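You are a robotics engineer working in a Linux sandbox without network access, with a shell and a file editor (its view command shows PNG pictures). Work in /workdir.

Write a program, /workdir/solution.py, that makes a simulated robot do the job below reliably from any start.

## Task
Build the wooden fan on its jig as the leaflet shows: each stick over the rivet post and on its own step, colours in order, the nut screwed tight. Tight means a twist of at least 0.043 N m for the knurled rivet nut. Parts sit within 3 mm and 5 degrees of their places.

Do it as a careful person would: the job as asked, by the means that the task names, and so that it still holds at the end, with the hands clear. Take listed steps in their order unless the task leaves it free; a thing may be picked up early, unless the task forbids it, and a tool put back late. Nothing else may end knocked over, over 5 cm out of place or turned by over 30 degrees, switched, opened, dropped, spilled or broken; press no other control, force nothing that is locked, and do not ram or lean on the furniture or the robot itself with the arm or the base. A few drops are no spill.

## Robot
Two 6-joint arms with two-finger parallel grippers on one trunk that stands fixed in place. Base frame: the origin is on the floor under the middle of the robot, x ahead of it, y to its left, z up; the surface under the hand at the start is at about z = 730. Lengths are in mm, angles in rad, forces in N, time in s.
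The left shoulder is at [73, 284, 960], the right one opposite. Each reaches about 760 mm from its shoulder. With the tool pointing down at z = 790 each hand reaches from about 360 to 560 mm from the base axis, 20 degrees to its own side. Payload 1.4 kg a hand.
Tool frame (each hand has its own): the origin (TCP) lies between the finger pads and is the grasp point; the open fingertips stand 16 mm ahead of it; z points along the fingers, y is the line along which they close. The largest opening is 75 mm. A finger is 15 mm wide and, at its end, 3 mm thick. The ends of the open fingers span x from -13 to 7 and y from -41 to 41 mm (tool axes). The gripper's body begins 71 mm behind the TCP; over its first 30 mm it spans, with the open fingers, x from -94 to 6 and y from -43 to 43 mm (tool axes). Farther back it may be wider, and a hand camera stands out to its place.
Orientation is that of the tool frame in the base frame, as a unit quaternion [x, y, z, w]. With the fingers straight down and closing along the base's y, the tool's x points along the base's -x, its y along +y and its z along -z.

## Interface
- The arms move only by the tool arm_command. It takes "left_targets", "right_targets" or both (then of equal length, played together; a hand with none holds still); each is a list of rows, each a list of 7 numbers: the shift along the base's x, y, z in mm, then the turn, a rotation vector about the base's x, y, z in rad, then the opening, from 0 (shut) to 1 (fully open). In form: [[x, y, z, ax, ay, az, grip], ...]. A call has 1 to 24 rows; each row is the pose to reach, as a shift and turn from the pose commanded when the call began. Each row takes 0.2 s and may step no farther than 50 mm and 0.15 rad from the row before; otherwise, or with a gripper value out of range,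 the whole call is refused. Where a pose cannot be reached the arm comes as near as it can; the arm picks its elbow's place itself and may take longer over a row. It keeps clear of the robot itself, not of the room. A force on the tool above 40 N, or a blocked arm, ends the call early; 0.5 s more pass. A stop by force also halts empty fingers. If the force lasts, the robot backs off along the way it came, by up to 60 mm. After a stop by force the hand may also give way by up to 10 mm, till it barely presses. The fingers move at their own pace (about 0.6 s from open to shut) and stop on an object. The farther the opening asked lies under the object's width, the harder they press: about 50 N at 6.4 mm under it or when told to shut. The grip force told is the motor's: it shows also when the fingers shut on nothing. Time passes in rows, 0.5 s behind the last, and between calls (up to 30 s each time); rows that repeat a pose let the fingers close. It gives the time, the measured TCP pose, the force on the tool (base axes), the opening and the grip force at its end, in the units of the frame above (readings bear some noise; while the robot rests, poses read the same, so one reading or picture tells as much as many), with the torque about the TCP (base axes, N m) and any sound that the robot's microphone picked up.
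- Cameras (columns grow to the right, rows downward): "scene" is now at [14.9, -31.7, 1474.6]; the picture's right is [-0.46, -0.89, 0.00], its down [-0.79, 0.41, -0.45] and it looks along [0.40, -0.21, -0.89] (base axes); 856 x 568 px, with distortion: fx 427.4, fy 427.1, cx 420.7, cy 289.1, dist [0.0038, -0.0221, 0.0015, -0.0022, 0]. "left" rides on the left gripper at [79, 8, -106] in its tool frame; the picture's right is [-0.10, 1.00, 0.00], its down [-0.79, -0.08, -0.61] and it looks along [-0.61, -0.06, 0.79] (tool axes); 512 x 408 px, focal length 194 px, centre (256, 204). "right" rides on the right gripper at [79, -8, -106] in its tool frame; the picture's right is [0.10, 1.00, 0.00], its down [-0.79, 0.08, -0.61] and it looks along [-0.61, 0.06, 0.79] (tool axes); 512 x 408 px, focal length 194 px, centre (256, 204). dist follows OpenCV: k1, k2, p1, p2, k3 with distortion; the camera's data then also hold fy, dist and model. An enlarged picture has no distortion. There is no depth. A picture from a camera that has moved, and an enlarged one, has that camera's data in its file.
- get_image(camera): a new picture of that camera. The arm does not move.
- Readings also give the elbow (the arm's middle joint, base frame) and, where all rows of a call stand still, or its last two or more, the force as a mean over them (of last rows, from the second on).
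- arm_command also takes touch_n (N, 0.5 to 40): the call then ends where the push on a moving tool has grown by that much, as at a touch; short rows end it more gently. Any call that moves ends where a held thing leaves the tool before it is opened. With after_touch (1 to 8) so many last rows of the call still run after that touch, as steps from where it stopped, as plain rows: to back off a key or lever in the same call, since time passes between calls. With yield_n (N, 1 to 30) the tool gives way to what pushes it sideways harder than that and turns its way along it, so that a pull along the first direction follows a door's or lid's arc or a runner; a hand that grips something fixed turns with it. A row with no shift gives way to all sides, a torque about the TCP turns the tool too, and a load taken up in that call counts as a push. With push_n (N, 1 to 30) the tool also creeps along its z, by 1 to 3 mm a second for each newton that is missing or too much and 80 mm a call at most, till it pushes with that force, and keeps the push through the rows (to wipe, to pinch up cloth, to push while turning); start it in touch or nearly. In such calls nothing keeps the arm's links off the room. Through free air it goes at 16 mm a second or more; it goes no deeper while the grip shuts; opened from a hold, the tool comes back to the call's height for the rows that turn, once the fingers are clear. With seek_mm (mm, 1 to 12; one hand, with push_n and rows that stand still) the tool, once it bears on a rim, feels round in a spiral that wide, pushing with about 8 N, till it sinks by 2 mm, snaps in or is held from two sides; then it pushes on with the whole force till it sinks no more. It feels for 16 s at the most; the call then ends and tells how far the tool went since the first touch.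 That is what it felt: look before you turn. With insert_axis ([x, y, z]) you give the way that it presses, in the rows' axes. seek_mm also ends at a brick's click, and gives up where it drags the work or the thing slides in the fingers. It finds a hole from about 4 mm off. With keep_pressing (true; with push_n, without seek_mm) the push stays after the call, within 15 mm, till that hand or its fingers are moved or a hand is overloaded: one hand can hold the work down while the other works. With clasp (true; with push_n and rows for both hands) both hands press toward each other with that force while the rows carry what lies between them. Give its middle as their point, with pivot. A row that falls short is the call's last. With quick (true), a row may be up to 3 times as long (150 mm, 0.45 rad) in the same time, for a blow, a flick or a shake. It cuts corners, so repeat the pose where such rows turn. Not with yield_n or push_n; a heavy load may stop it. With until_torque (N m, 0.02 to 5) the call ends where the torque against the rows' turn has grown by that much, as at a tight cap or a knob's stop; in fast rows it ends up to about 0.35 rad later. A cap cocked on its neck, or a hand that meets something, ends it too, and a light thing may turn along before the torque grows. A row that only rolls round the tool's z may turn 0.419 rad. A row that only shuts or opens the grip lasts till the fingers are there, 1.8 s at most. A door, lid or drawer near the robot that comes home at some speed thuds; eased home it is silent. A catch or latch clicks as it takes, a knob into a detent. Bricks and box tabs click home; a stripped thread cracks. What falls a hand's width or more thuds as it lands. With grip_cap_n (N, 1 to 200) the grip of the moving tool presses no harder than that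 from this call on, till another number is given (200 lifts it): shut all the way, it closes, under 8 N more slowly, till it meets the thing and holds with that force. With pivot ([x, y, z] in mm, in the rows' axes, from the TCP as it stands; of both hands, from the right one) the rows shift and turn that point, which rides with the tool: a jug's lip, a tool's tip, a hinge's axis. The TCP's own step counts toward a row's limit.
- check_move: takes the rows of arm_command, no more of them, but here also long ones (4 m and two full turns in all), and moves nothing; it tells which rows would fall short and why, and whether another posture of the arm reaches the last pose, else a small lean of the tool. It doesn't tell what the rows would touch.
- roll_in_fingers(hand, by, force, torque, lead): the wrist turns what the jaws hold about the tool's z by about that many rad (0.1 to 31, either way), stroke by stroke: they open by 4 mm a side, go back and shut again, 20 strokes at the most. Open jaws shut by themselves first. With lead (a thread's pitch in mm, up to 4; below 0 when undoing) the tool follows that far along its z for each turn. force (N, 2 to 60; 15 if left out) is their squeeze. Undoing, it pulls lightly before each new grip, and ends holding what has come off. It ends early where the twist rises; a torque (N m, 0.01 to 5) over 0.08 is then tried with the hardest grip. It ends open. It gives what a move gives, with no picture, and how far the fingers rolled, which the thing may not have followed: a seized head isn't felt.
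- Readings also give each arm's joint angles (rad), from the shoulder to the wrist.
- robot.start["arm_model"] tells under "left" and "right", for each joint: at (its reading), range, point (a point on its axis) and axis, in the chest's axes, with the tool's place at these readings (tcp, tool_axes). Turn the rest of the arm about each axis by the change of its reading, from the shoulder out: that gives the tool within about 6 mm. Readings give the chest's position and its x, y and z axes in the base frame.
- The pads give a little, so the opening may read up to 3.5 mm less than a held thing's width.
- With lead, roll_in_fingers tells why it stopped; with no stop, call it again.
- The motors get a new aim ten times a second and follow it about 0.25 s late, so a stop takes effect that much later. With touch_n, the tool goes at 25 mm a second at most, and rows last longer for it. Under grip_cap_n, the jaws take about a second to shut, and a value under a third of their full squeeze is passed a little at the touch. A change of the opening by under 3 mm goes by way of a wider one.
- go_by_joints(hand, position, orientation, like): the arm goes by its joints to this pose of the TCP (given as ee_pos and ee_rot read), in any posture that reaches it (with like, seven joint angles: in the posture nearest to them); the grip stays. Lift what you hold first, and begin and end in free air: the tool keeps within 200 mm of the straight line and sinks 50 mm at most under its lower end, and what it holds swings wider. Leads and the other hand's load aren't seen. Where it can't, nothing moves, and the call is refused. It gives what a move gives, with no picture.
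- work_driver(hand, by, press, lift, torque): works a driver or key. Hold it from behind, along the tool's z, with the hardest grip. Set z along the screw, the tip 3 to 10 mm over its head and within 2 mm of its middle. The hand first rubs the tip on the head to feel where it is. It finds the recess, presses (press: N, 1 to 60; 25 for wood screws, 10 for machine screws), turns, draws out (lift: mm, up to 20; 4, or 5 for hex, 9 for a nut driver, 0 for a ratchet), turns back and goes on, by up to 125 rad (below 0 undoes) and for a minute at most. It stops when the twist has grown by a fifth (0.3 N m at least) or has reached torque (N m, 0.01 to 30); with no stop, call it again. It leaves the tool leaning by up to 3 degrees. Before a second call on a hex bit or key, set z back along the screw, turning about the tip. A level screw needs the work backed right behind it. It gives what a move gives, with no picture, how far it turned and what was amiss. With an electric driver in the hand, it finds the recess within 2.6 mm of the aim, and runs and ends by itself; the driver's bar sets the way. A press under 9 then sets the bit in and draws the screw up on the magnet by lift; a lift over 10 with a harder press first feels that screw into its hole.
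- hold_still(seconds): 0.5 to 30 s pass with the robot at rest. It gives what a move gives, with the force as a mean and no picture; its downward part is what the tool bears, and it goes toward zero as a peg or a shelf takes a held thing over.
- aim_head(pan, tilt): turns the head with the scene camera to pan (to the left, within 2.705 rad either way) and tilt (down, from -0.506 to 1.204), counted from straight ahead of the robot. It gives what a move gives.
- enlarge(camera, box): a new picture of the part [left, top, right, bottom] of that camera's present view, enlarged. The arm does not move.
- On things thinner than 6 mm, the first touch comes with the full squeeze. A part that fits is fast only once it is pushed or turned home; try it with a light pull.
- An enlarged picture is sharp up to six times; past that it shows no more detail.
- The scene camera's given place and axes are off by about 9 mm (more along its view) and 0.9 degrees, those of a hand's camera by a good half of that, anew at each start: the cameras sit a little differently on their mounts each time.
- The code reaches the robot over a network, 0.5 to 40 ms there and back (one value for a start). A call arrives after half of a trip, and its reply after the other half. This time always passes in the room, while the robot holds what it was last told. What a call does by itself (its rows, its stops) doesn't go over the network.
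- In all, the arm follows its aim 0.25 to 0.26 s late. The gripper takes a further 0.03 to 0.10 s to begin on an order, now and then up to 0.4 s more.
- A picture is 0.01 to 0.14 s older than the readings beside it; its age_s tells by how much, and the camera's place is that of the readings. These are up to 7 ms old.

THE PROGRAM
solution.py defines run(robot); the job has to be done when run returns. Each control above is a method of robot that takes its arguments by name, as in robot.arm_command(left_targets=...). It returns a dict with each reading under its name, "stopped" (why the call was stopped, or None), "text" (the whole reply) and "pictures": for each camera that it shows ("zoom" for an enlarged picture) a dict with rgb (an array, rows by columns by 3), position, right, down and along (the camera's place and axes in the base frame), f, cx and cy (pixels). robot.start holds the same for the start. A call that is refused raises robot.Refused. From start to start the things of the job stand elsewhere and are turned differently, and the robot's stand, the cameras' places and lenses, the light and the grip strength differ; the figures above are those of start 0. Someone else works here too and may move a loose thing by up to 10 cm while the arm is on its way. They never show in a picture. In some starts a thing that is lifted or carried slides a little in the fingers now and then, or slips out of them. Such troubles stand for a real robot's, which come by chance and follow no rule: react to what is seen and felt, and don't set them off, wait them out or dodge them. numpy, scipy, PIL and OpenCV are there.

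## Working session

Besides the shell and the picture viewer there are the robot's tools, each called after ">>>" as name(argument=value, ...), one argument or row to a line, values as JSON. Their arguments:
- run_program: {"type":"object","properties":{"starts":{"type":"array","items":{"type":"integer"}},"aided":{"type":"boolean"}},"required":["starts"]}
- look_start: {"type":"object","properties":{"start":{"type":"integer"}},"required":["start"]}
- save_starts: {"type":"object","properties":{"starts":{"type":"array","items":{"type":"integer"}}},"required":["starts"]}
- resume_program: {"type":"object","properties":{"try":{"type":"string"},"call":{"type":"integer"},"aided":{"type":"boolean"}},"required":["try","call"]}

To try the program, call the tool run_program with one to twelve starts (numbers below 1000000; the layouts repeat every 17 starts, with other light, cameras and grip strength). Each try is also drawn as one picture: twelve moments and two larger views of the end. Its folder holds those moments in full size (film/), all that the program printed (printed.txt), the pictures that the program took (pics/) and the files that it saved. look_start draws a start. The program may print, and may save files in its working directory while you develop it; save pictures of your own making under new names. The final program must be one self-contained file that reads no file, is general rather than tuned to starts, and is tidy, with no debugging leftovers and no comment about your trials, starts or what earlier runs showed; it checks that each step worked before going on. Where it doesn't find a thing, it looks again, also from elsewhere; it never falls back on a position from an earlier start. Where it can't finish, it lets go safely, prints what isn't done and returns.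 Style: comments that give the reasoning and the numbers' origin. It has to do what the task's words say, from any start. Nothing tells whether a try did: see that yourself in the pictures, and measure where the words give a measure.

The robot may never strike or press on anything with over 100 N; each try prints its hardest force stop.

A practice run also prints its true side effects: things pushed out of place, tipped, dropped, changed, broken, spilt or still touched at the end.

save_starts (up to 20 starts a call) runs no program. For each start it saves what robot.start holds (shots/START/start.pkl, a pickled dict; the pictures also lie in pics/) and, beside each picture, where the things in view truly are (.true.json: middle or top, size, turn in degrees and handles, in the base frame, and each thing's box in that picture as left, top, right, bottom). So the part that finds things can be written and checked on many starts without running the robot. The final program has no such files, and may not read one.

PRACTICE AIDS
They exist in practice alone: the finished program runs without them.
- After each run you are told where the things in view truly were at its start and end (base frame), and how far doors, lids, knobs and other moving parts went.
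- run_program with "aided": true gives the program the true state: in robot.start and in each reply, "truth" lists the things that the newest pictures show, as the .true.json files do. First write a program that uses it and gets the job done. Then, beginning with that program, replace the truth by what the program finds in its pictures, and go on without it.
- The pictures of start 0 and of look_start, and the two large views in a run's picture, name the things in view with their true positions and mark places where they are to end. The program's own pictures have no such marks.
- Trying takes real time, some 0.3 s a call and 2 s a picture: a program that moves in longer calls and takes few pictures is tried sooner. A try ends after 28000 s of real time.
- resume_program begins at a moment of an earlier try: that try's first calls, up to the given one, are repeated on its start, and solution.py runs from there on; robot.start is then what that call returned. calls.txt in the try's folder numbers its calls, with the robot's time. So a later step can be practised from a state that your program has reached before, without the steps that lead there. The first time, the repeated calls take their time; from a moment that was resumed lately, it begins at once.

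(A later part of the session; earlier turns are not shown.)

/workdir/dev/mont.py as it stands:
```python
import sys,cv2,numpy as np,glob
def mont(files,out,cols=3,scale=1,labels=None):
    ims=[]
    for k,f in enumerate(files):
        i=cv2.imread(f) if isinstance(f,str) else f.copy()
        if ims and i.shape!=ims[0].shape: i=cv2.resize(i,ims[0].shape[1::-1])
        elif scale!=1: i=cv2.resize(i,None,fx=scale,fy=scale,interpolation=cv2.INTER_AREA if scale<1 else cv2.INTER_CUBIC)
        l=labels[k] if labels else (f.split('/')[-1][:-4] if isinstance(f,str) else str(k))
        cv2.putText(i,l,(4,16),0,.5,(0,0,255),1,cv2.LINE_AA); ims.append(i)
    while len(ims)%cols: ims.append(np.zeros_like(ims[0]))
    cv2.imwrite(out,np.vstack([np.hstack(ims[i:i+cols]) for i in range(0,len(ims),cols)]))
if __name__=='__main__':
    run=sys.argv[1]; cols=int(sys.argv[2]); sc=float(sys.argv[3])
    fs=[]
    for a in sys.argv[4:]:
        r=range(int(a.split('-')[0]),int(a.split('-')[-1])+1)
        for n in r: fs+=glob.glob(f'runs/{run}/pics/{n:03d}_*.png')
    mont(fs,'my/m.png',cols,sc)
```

>>> run_program(
  starts=[233,234,235,236,237,238],
  aided=false,
)

```text
start 233: the program ran to its end; ended at 1050 s after 760 calls; force stops 0; side effects: none; picture: runs/039_start233/film.png
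truly, at the start (base frame, mm): fan jig middle [445.0, -125.0, 755.0], turned -90.0 degrees; rivet post middle [237.0, 198.0, 756.0], turned -128.0 degrees; pearl washer middle [305.0, 230.0, 750.0], turned -90.0 degrees; pearl washer middle [318.0, -502.0, 750.0], turned -83.0 degrees; fan guard stick middle [486.0, -427.0, 750.0], turned -83.0 degrees; red fan stick middle [397.0, 174.0, 749.0], turned -90.0 degrees; orange fan stick middle [361.0, -442.0, 749.0], turned -83.0 degrees; yellow fan stick middle [523.0, 174.0, 749.0], turned -90.0 degrees; green fan stick middle [570.0, -418.0, 749.0], turned -83.0 degrees; blue fan stick middle [439.0, 174.0, 749.0], turned -90.0 degrees; blue fan stick middle [403.0, -437.0, 749.0], turned -83.0 degrees; green fan stick middle [565.0, 174.0, 749.0], turned -90.0 degrees; yellow fan stick middle [528.0, -423.0, 749.0], turned -83.0 degrees; orange fan stick middle [355.0, 174.0, 749.0], turned -90.0 degrees; red fan stick middle [445.0, -432.0, 749.0], turned -83.0 degrees; fan guard stick middle [481.0, 174.0, 750.0], turned -90.0 degrees
truly, at the end (base frame, mm): fan jig middle [445.0, -125.0, 755.0], turned -90.0 degrees; rivet post middle [367.0, -125.0, 760.0], turned -92.0 degrees; pearl washer middle [367.0, -125.0, 744.0], turned -23.0 degrees; pearl washer middle [367.0, -125.0, 776.0], turned -129.0 degrees; fan guard stick middle [396.0, -200.0, 773.0], turned -69.0 degrees; red fan stick middle [412.0, -58.0, 750.0], turned 56.0 degrees; orange fan stick middle [425.0, -180.0, 768.0], turned -43.0 degrees; yellow fan stick middle [436.0, -83.0, 755.0], turned 31.0 degrees; green fan stick middle [443.0, -99.0, 757.0], turned 18.0 degrees; blue fan stick middle [447.0, -116.0, 759.0], turned 6.0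 degrees; blue fan stick middle [447.0, -133.0, 761.0], turned -6.0 degrees; green fan stick middle [443.0, -151.0, 764.0], turned -19.0 degrees; yellow fan stick middle [436.0, -167.0, 766.0], turned -31.0 degrees; orange fan stick middle [425.0, -69.0, 753.0], turned 44.0 degrees; red fan stick middle [412.0, -192.0, 770.0], turned -56.0 degrees; fan guard stick middle [396.0, -49.0, 748.0], turned 69.0 degrees

start 234: the program ran to its end; ended at 1184 s after 794 calls; force stops 0; side effects: none; picture: runs/039_start234/film.png
truly, at the start (base frame, mm): fan jig middle [498.0, -145.0, 755.0], turned -91.0 degrees; rivet post middle [370.0, 308.0, 756.0], turned -106.0 degrees; pearl washer middle [305.0, 230.0, 750.0], turned -90.0 degrees; pearl washer middle [306.0, -497.0, 750.0], turned -94.0 degrees; fan guard stick middle [485.0, -454.0, 750.0], turned -94.0 degrees; red fan stick middle [397.0, 174.0, 749.0], turned -90.0 degrees; orange fan stick middle [359.0, -446.0, 749.0], turned -94.0 degrees; yellow fan stick middle [523.0, 174.0, 749.0], turned -90.0 degrees; green fan stick middle [569.0, -460.0, 749.0], turned -94.0 degrees; blue fan stick middle [439.0, 174.0, 749.0], turned -90.0 degrees; blue fan stick middle [401.0, -448.0, 749.0], turned -94.0 degrees; green fan stick middle [565.0, 174.0, 749.0], turned -90.0 degrees; yellow fan stick middle [527.0, -457.0, 749.0], turned -94.0 degrees; orange fan stick middle [355.0, 174.0, 749.0], turned -90.0 degrees; red fan stick middle [443.0, -451.0, 749.0], turned -94.0 degrees; fan guard stick middle [481.0, 174.0, 750.0], turned -90.0 degrees
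truly, at the end (base frame, mm): fan jig middle [498.0, -144.0, 755.0], turned -91.0 degrees; rivet post middle [420.0, -143.0, 760.0], turned 87.0 degrees; pearl washer middle [420.0, -143.0, 776.0], turned -168.0 degrees; pearl washer middle [419.0, -143.0, 744.0], turned -89.0 degrees; fan guard stick middle [448.0, -219.0, 773.0], turned -69.0 degrees; red fan stick middle [465.0, -77.0, 750.0], turned 56.0 degrees; orange fan stick middle [478.0, -88.0, 753.0], turned 43.0 degrees; yellow fan stick middle [489.0, -102.0, 755.0], turned 30.0 degrees; green fan stick middle [496.0, -119.0, 757.0], turned 18.0 degrees; blue fan stick middle [499.0, -135.0, 759.0], turned 6.0 degrees; blue fan stick middle [500.0, -153.0, 761.0], turned -7.0 degrees; green fan stick middle [496.0, -170.0, 764.0], turned -20.0 degrees; yellow fan stick middle [488.0, -186.0, 766.0], turned -32.0 degrees; orange fan stick middle [477.0, -199.0, 768.0], turned -44.0 degrees; red fan stick middle [463.0, -211.0, 770.0], turned -57.0 degrees; fan guard stick middle [450.0, -68.0, 748.0], turned 68.0 degrees

start 235: the program ran to its end; ended at 1151 s after 843 calls; force stops 0; side effects: none; picture: runs/039_start235/film.png
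truly, at the start (base frame, mm): fan jig middle [445.0, -75.0, 755.0], turned -90.0 degrees; rivet post middle [369.0, 354.0, 756.0], turned -153.0 degrees; pearl washer middle [305.0, 280.0, 750.0], turned -90.0 degrees; pearl washer middle [306.0, -458.0, 750.0], turned -98.0 degrees; fan guard stick middle [488.0, -429.0, 750.0], turned -98.0 degrees; red fan stick middle [397.0, 224.0, 749.0], turned -90.0 degrees; orange fan stick middle [363.0, -411.0, 749.0], turned -98.0 degrees; yellow fan stick middle [523.0, 224.0, 749.0], turned -90.0 degrees; green fan stick middle [571.0, -442.0, 749.0], turned -98.0 degrees; blue fan stick middle [439.0, 224.0, 749.0], turned -90.0 degrees; blue fan stick middle [405.0, -417.0, 749.0], turned -98.0 degrees; green fan stick middle [565.0, 224.0, 749.0], turned -90.0 degrees; yellow fan stick middle [529.0, -435.0, 749.0], turned -98.0 degrees; orange fan stick middle [355.0, 224.0, 749.0], turned -90.0 degrees; red fan stick middle [446.0, -423.0, 749.0], turned -98.0 degrees; fan guard stick middle [481.0, 224.0, 750.0], turned -90.0 degrees
truly, at the end (base frame, mm): fan jig middle [445.0, -75.0, 755.0], turned -90.0 degrees; rivet post middle [367.0, -75.0, 760.0], turned -92.0 degrees; pearl washer middle [367.0, -75.0, 744.0], turned -19.0 degrees; pearl washer middle [366.0, -75.0, 776.0], turned -56.0 degrees; fan guard stick middle [396.0, -150.0, 773.0], turned -69.0 degrees; red fan stick middle [411.0, -8.0, 750.0], turned 56.0 degrees; orange fan stick middle [425.0, -131.0, 768.0], turned -44.0 degrees; yellow fan stick middle [435.0, -33.0, 755.0], turned 31.0 degrees; green fan stick middle [443.0, -101.0, 764.0], turned -19.0 degrees; blue fan stick middle [447.0, -66.0, 759.0], turned 6.0 degrees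; blue fan stick middle [447.0, -84.0, 761.0], turned -6.0 degrees; green fan stick middle [443.0, -50.0, 757.0], turned 18.0 degrees; yellow fan stick middle [435.0, -117.0, 766.0], turned -31.0 degrees; orange fan stick middle [425.0, -20.0, 753.0], turned 43.0 degrees; red fan stick middle [411.0, -142.0, 770.0], turned -56.0 degrees; fan guard stick middle [396.0, 0.0, 748.0], turned 69.0 degrees

start 236: the program ran to its end; ended at 1255 s after 828 calls; force stops 0; side effects: none; picture: runs/039_start236/film.png
truly, at the start (base frame, mm): fan jig middle [445.0, -275.0, 755.0], turned -90.0 degrees; rivet post middle [250.0, -203.0, 756.0], turned 127.0 degrees; pearl washer middle [291.0, 88.0, 750.0], turned -93.0 degrees; pearl washer middle [320.0, -664.0, 750.0], turned -85.0 degrees; fan guard stick middle [490.0, -594.0, 750.0], turned -85.0 degrees; red fan stick middle [380.0, 29.0, 749.0], turned -93.0 degrees; orange fan stick middle [365.0, -605.0, 749.0], turned -85.0 degrees; yellow fan stick middle [506.0, 23.0, 749.0], turned -93.0 degrees; green fan stick middle [574.0, -586.0, 749.0], turned -85.0 degrees; blue fan stick middle [422.0, 27.0, 749.0], turned -93.0 degrees; blue fan stick middle [406.0, -602.0, 749.0], turned -85.0 degrees; green fan stick middle [548.0, 21.0, 749.0], turned -93.0 degrees; yellow fan stick middle [532.0, -590.0, 749.0], turned -85.0 degrees; orange fan stick middle [338.0, 31.0, 749.0], turned -93.0 degrees; red fan stick middle [448.0, -598.0, 749.0], turned -85.0 degrees; fan guard stick middle [464.0, 25.0, 750.0], turned -93.0 degrees
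truly, at the end (base frame, mm): fan jig middle [445.0, -275.0, 755.0], turned -90.0 degrees; rivet post middle [367.0, -275.0, 760.0], turned 88.0 degrees; pearl washer middle [367.0, -274.0, 744.0], turned -40.0 degrees; pearl washer middle [367.0, -275.0, 776.0], turned -119.0 degrees; fan guard stick middle [396.0, -350.0, 773.0], turned -69.0 degrees; red fan stick middle [412.0, -342.0, 770.0], turned -56.0 degrees; orange fan stick middle [425.0, -331.0, 768.0], turned -44.0 degrees; yellow fan stick middle [436.0, -233.0, 755.0], turned 31.0 degrees; green fan stick middle [443.0, -249.0, 757.0], turned 19.0 degrees; blue fan stick middle [447.0, -284.0, 761.0], turned -6.0 degrees; blue fan stick middle [447.0, -266.0, 759.0], turned 6.0 degrees; green fan stick middle [443.0, -301.0, 764.0], turned -18.0 degrees; yellow fan stick middle [436.0, -316.0, 766.0], turned -31.0 degrees; orange fan stick middle [425.0, -219.0, 753.0], turned 44.0 degrees; red fan stick middle [412.0, -208.0, 750.0], turned 56.0 degrees; fan guard stick middle [396.0, -200.0, 748.0], turned 69.0 degrees
Setback: the right arm fell short: stopped in row 14 (right hand): the held thing left the tool; the commanded pose is now the measured one.
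Setback: the right arm fell short: stopped in row 11 (right hand): the held thing left the tool; the commanded pose is now the measured one.

start 237: the program ran to its end; ended at 915 s after 617 calls; force stops 0; side effects: none; picture: runs/039_start237/film.png
truly, at the start (base frame, mm): fan jig middle [396.0, -77.0, 755.0], turned -78.0 degrees; rivet post middle [246.0, 250.0, 756.0], turned -9.0 degrees; pearl washer middle [305.0, 280.0, 750.0], turned -90.0 degrees; pearl washer middle [305.0, -430.0, 750.0], turned -90.0 degrees; fan guard stick middle [481.0, -376.0, 750.0], turned -90.0 degrees; red fan stick middle [397.0, 224.0, 749.0], turned -90.0 degrees; orange fan stick middle [355.0, -376.0, 749.0], turned -90.0 degrees; yellow fan stick middle [523.0, 224.0, 749.0], turned -90.0 degrees; green fan stick middle [565.0, -376.0, 749.0], turned -90.0 degrees; blue fan stick middle [439.0, 224.0, 749.0], turned -90.0 degrees; blue fan stick middle [397.0, -376.0, 749.0], turned -90.0 degrees; green fan stick middle [565.0, 224.0, 749.0], turned -90.0 degrees; yellow fan stick middle [523.0, -376.0, 749.0], turned -90.0 degrees; orange fan stick middle [355.0, 224.0, 749.0], turned -90.0 degrees; red fan stick middle [439.0, -376.0, 749.0], turned -90.0 degrees; fan guard stick middle [481.0, 224.0, 750.0], turned -90.0 degrees
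truly, at the end (base frame, mm): fan jig middle [396.0, -77.0, 755.0], turned -78.0 degrees; rivet post middle [320.0, -93.0, 760.0], turned 100.0 degrees; pearl washer middle [319.0, -93.0, 744.0], turned -33.0 degrees; pearl washer middle [319.0, -93.0, 776.0], turned -49.0 degrees; fan guard stick middle [332.0, -13.0, 748.0], turned 81.0 degrees; red fan stick middle [376.0, -149.0, 770.0], turned -45.0 degrees; orange fan stick middle [388.0, -135.0, 768.0], turned -32.0 degrees; yellow fan stick middle [378.0, -37.0, 755.0], turned 43.0 degrees; green fan stick middle [399.0, -103.0, 764.0], turned -7.0 degrees; blue fan stick middle [395.0, -68.0, 759.0], turned 18.0 degrees; blue fan stick middle [399.0, -85.0, 761.0], turned 6.0 degrees; green fan stick middle [388.0, -52.0, 757.0], turned 31.0 degrees; yellow fan stick middle [395.0, -120.0, 766.0], turned -20.0 degrees; orange fan stick middle [365.0, -26.0, 753.0], turned 55.0 degrees; red fan stick middle [349.0, -18.0, 750.0], turned 68.0 degrees; fan guard stick middle [363.0, -160.0, 773.0], turned -57.0 degrees

start 238: the program ran to its end; ended at 1253 s after 789 calls; force stops 0; side effects: none; picture: runs/039_start238/film.png
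truly, at the start (base frame, mm): fan jig middle [395.0, -225.0, 755.0], turned -90.0 degrees; rivet post middle [223.0, -229.0, 756.0], turned 2.0 degrees; pearl washer middle [255.0, 130.0, 750.0], turned -90.0 degrees; pearl washer middle [272.0, -588.0, 750.0], turned -86.0 degrees; fan guard stick middle [443.0, -520.0, 750.0], turned -86.0 degrees; red fan stick middle [347.0, 74.0, 749.0], turned -90.0 degrees; orange fan stick middle [318.0, -529.0, 749.0], turned -86.0 degrees; yellow fan stick middle [473.0, 74.0, 749.0], turned -90.0 degrees; green fan stick middle [527.0, -513.0, 749.0], turned -86.0 degrees; blue fan stick middle [389.0, 74.0, 749.0], turned -90.0 degrees; blue fan stick middle [360.0, -526.0, 749.0], turned -86.0 degrees; green fan stick middle [515.0, 74.0, 749.0], turned -90.0 degrees; yellow fan stick middle [485.0, -517.0, 749.0], turned -86.0 degrees; orange fan stick middle [305.0, 74.0, 749.0], turned -90.0 degrees; red fan stick middle [401.0, -523.0, 749.0], turned -86.0 degrees; fan guard stick middle [431.0, 74.0, 750.0], turned -90.0 degrees
truly, at the end (base frame, mm): fan jig middle [395.0, -225.0, 755.0], turned -90.0 degrees; rivet post middle [317.0, -225.0, 760.0], turned -2.0 degrees; pearl washer middle [317.0, -225.0, 744.0], turned 174.0 degrees; pearl washer middle [316.0, -225.0, 776.0], turned -108.0 degrees; fan guard stick middle [346.0, -150.0, 748.0], turned 69.0 degrees; red fan stick middle [362.0, -158.0, 750.0], turned 56.0 degrees; orange fan stick middle [375.0, -280.0, 768.0], turned -43.0 degrees; yellow fan stick middle [385.0, -266.0, 766.0], turned -31.0 degrees; green fan stick middle [393.0, -199.0, 757.0], turned 18.0 degrees; blue fan stick middle [396.0, -233.0, 761.0], turned -6.0 degrees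; blue fan stick middle [397.0, -216.0, 759.0], turned 6.0 degrees; green fan stick middle [393.0, -250.0, 764.0], turned -19.0 degrees; yellow fan stick middle [386.0, -183.0, 755.0], turned 31.0 degrees; orange fan stick middle [375.0, -169.0, 753.0], turned 43.0 degrees; red fan stick middle [361.0, -291.0, 770.0], turned -56.0 degrees; fan guard stick middle [346.0, -299.0, 773.0], turned -69.0 degrees
Setback: the left arm does not reach there.
```

```bash
cd /workdir; cmp solution.py runs/039_start233/solution.py && echo same; ls runs/039_start233/film | tail -4; python3 dev/v.py 039_start233 6 0.5 $(python3 - <<'EOF'
out=[]
for k,s in enumerate(range(233,239)):
    calls=[int(l.split()[0]) for l in open(f'/workdir/runs/039_start{s}/calls.txt') if 'enlarge' in l]
    if k: out.append(f'039_start{s}')
    out+= [f'c{c}' for c in (calls[-41],calls[-21],calls[-7],calls[-3],calls[-2],calls[-1])]
print(*out)
EOF
); grep -nEi "open\(|pickle|truth|debug|start [0-9]|trial|earlier run" solution.py; python3 -m py_compile solution.py && wc -l solution.py
```

```text
same
08_678s.png
09_797s.png
10_934s.png
11_1050s.png
1195:        views, prior = self.views(arm, [picture]), self.trial(arm, nut.pose, doubt(4, 4, 2, 10))
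1217:    def trial(self, arm, place, spread):
1255:            views, prior = self.views(arm, [picture], [arm.held]), self.trial(arm, place, spread)
1272:            tries = [(best_fit(views, STICK_KIND.shape, place, self.trial(arm, place, ANYWHERE), 4), place)
1319:                    prior = self.trial(arm, start, spread)
1931 solution.py
```

View /workdir/my/m.png

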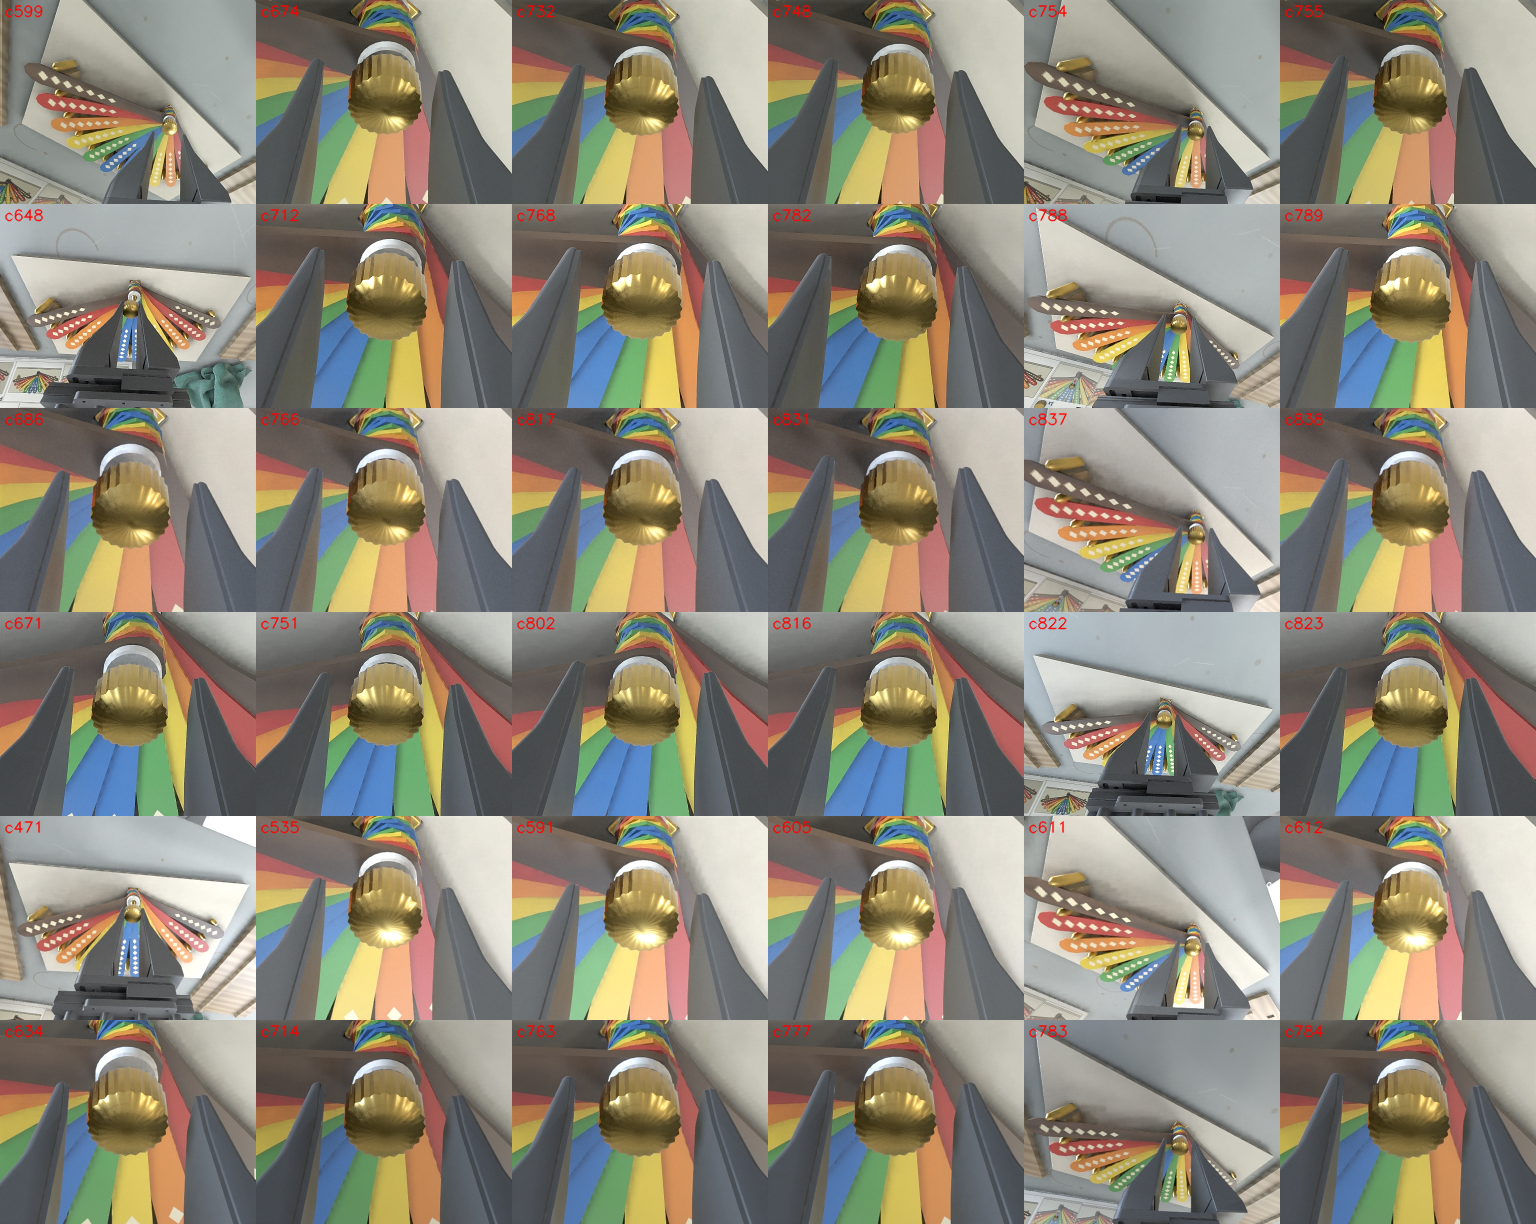

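View /workdir/runs/039_start236/film.png

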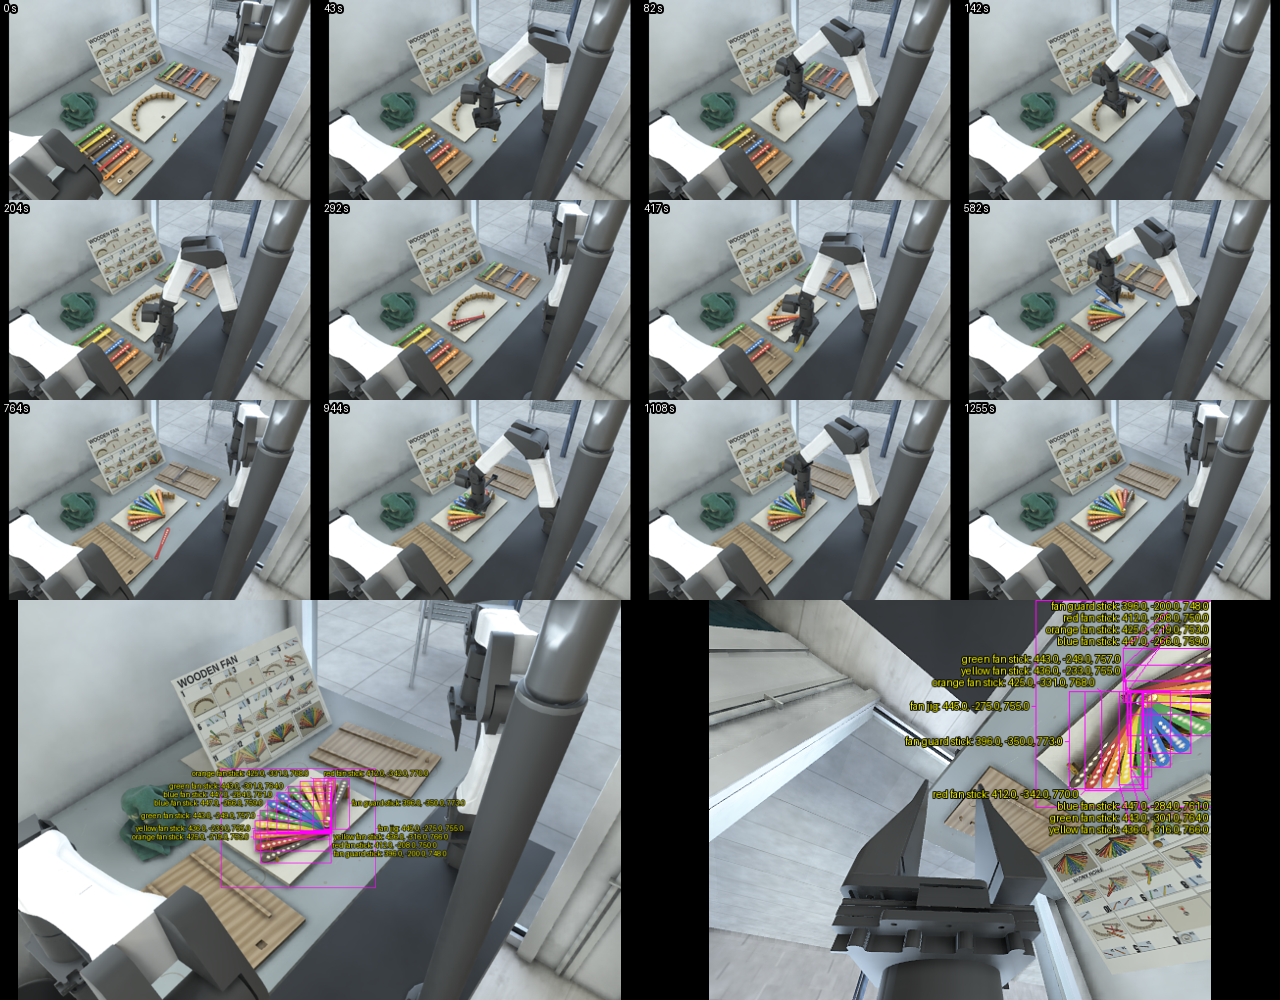

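```bash
cd /workdir; for d in runs/038_start229 runs/038_start23[0-2] runs/039_start23?; do echo "== $d"; cut -c1-110 $d/printed.txt; done; cmp solution.py runs/039_start238/solution.py && echo "solution.py is the version that was run"
```

```text
== runs/038_start229
== runs/038_start230
== runs/038_start231
Setback: not found: green.
Setback: the green is not where it was.
== runs/038_start232
Setback: the left arm fell short: stopped in row 10 (left hand): the held thing left the tool; the commanded p
Setback: the blue is not where it was.
Setback: the left arm fell short: stopped in row 11 (left hand): the held thing left the tool; the commanded p
Setback: the guard is not where it was.
Setback: the guard is not where it was.
Setback: the guard is not where it was.
Setback: the washer is not where it was.
Setback: not found: washer.
Setback: not found: washer.
Setback: not found: washer.
Not done: fit the washer, fit the nut, tighten the nut.
== runs/039_start233
== runs/039_start234
== runs/039_start235
== runs/039_start236
Setback: the right arm fell short: stopped in row 14 (right hand): the held thing left the tool; the commanded
Setback: the right arm fell short: stopped in row 11 (right hand): the held thing left the tool; the commanded
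== runs/039_start237
== runs/039_start238
Setback: the left arm does not reach there.
solution.py is the version that was run
```

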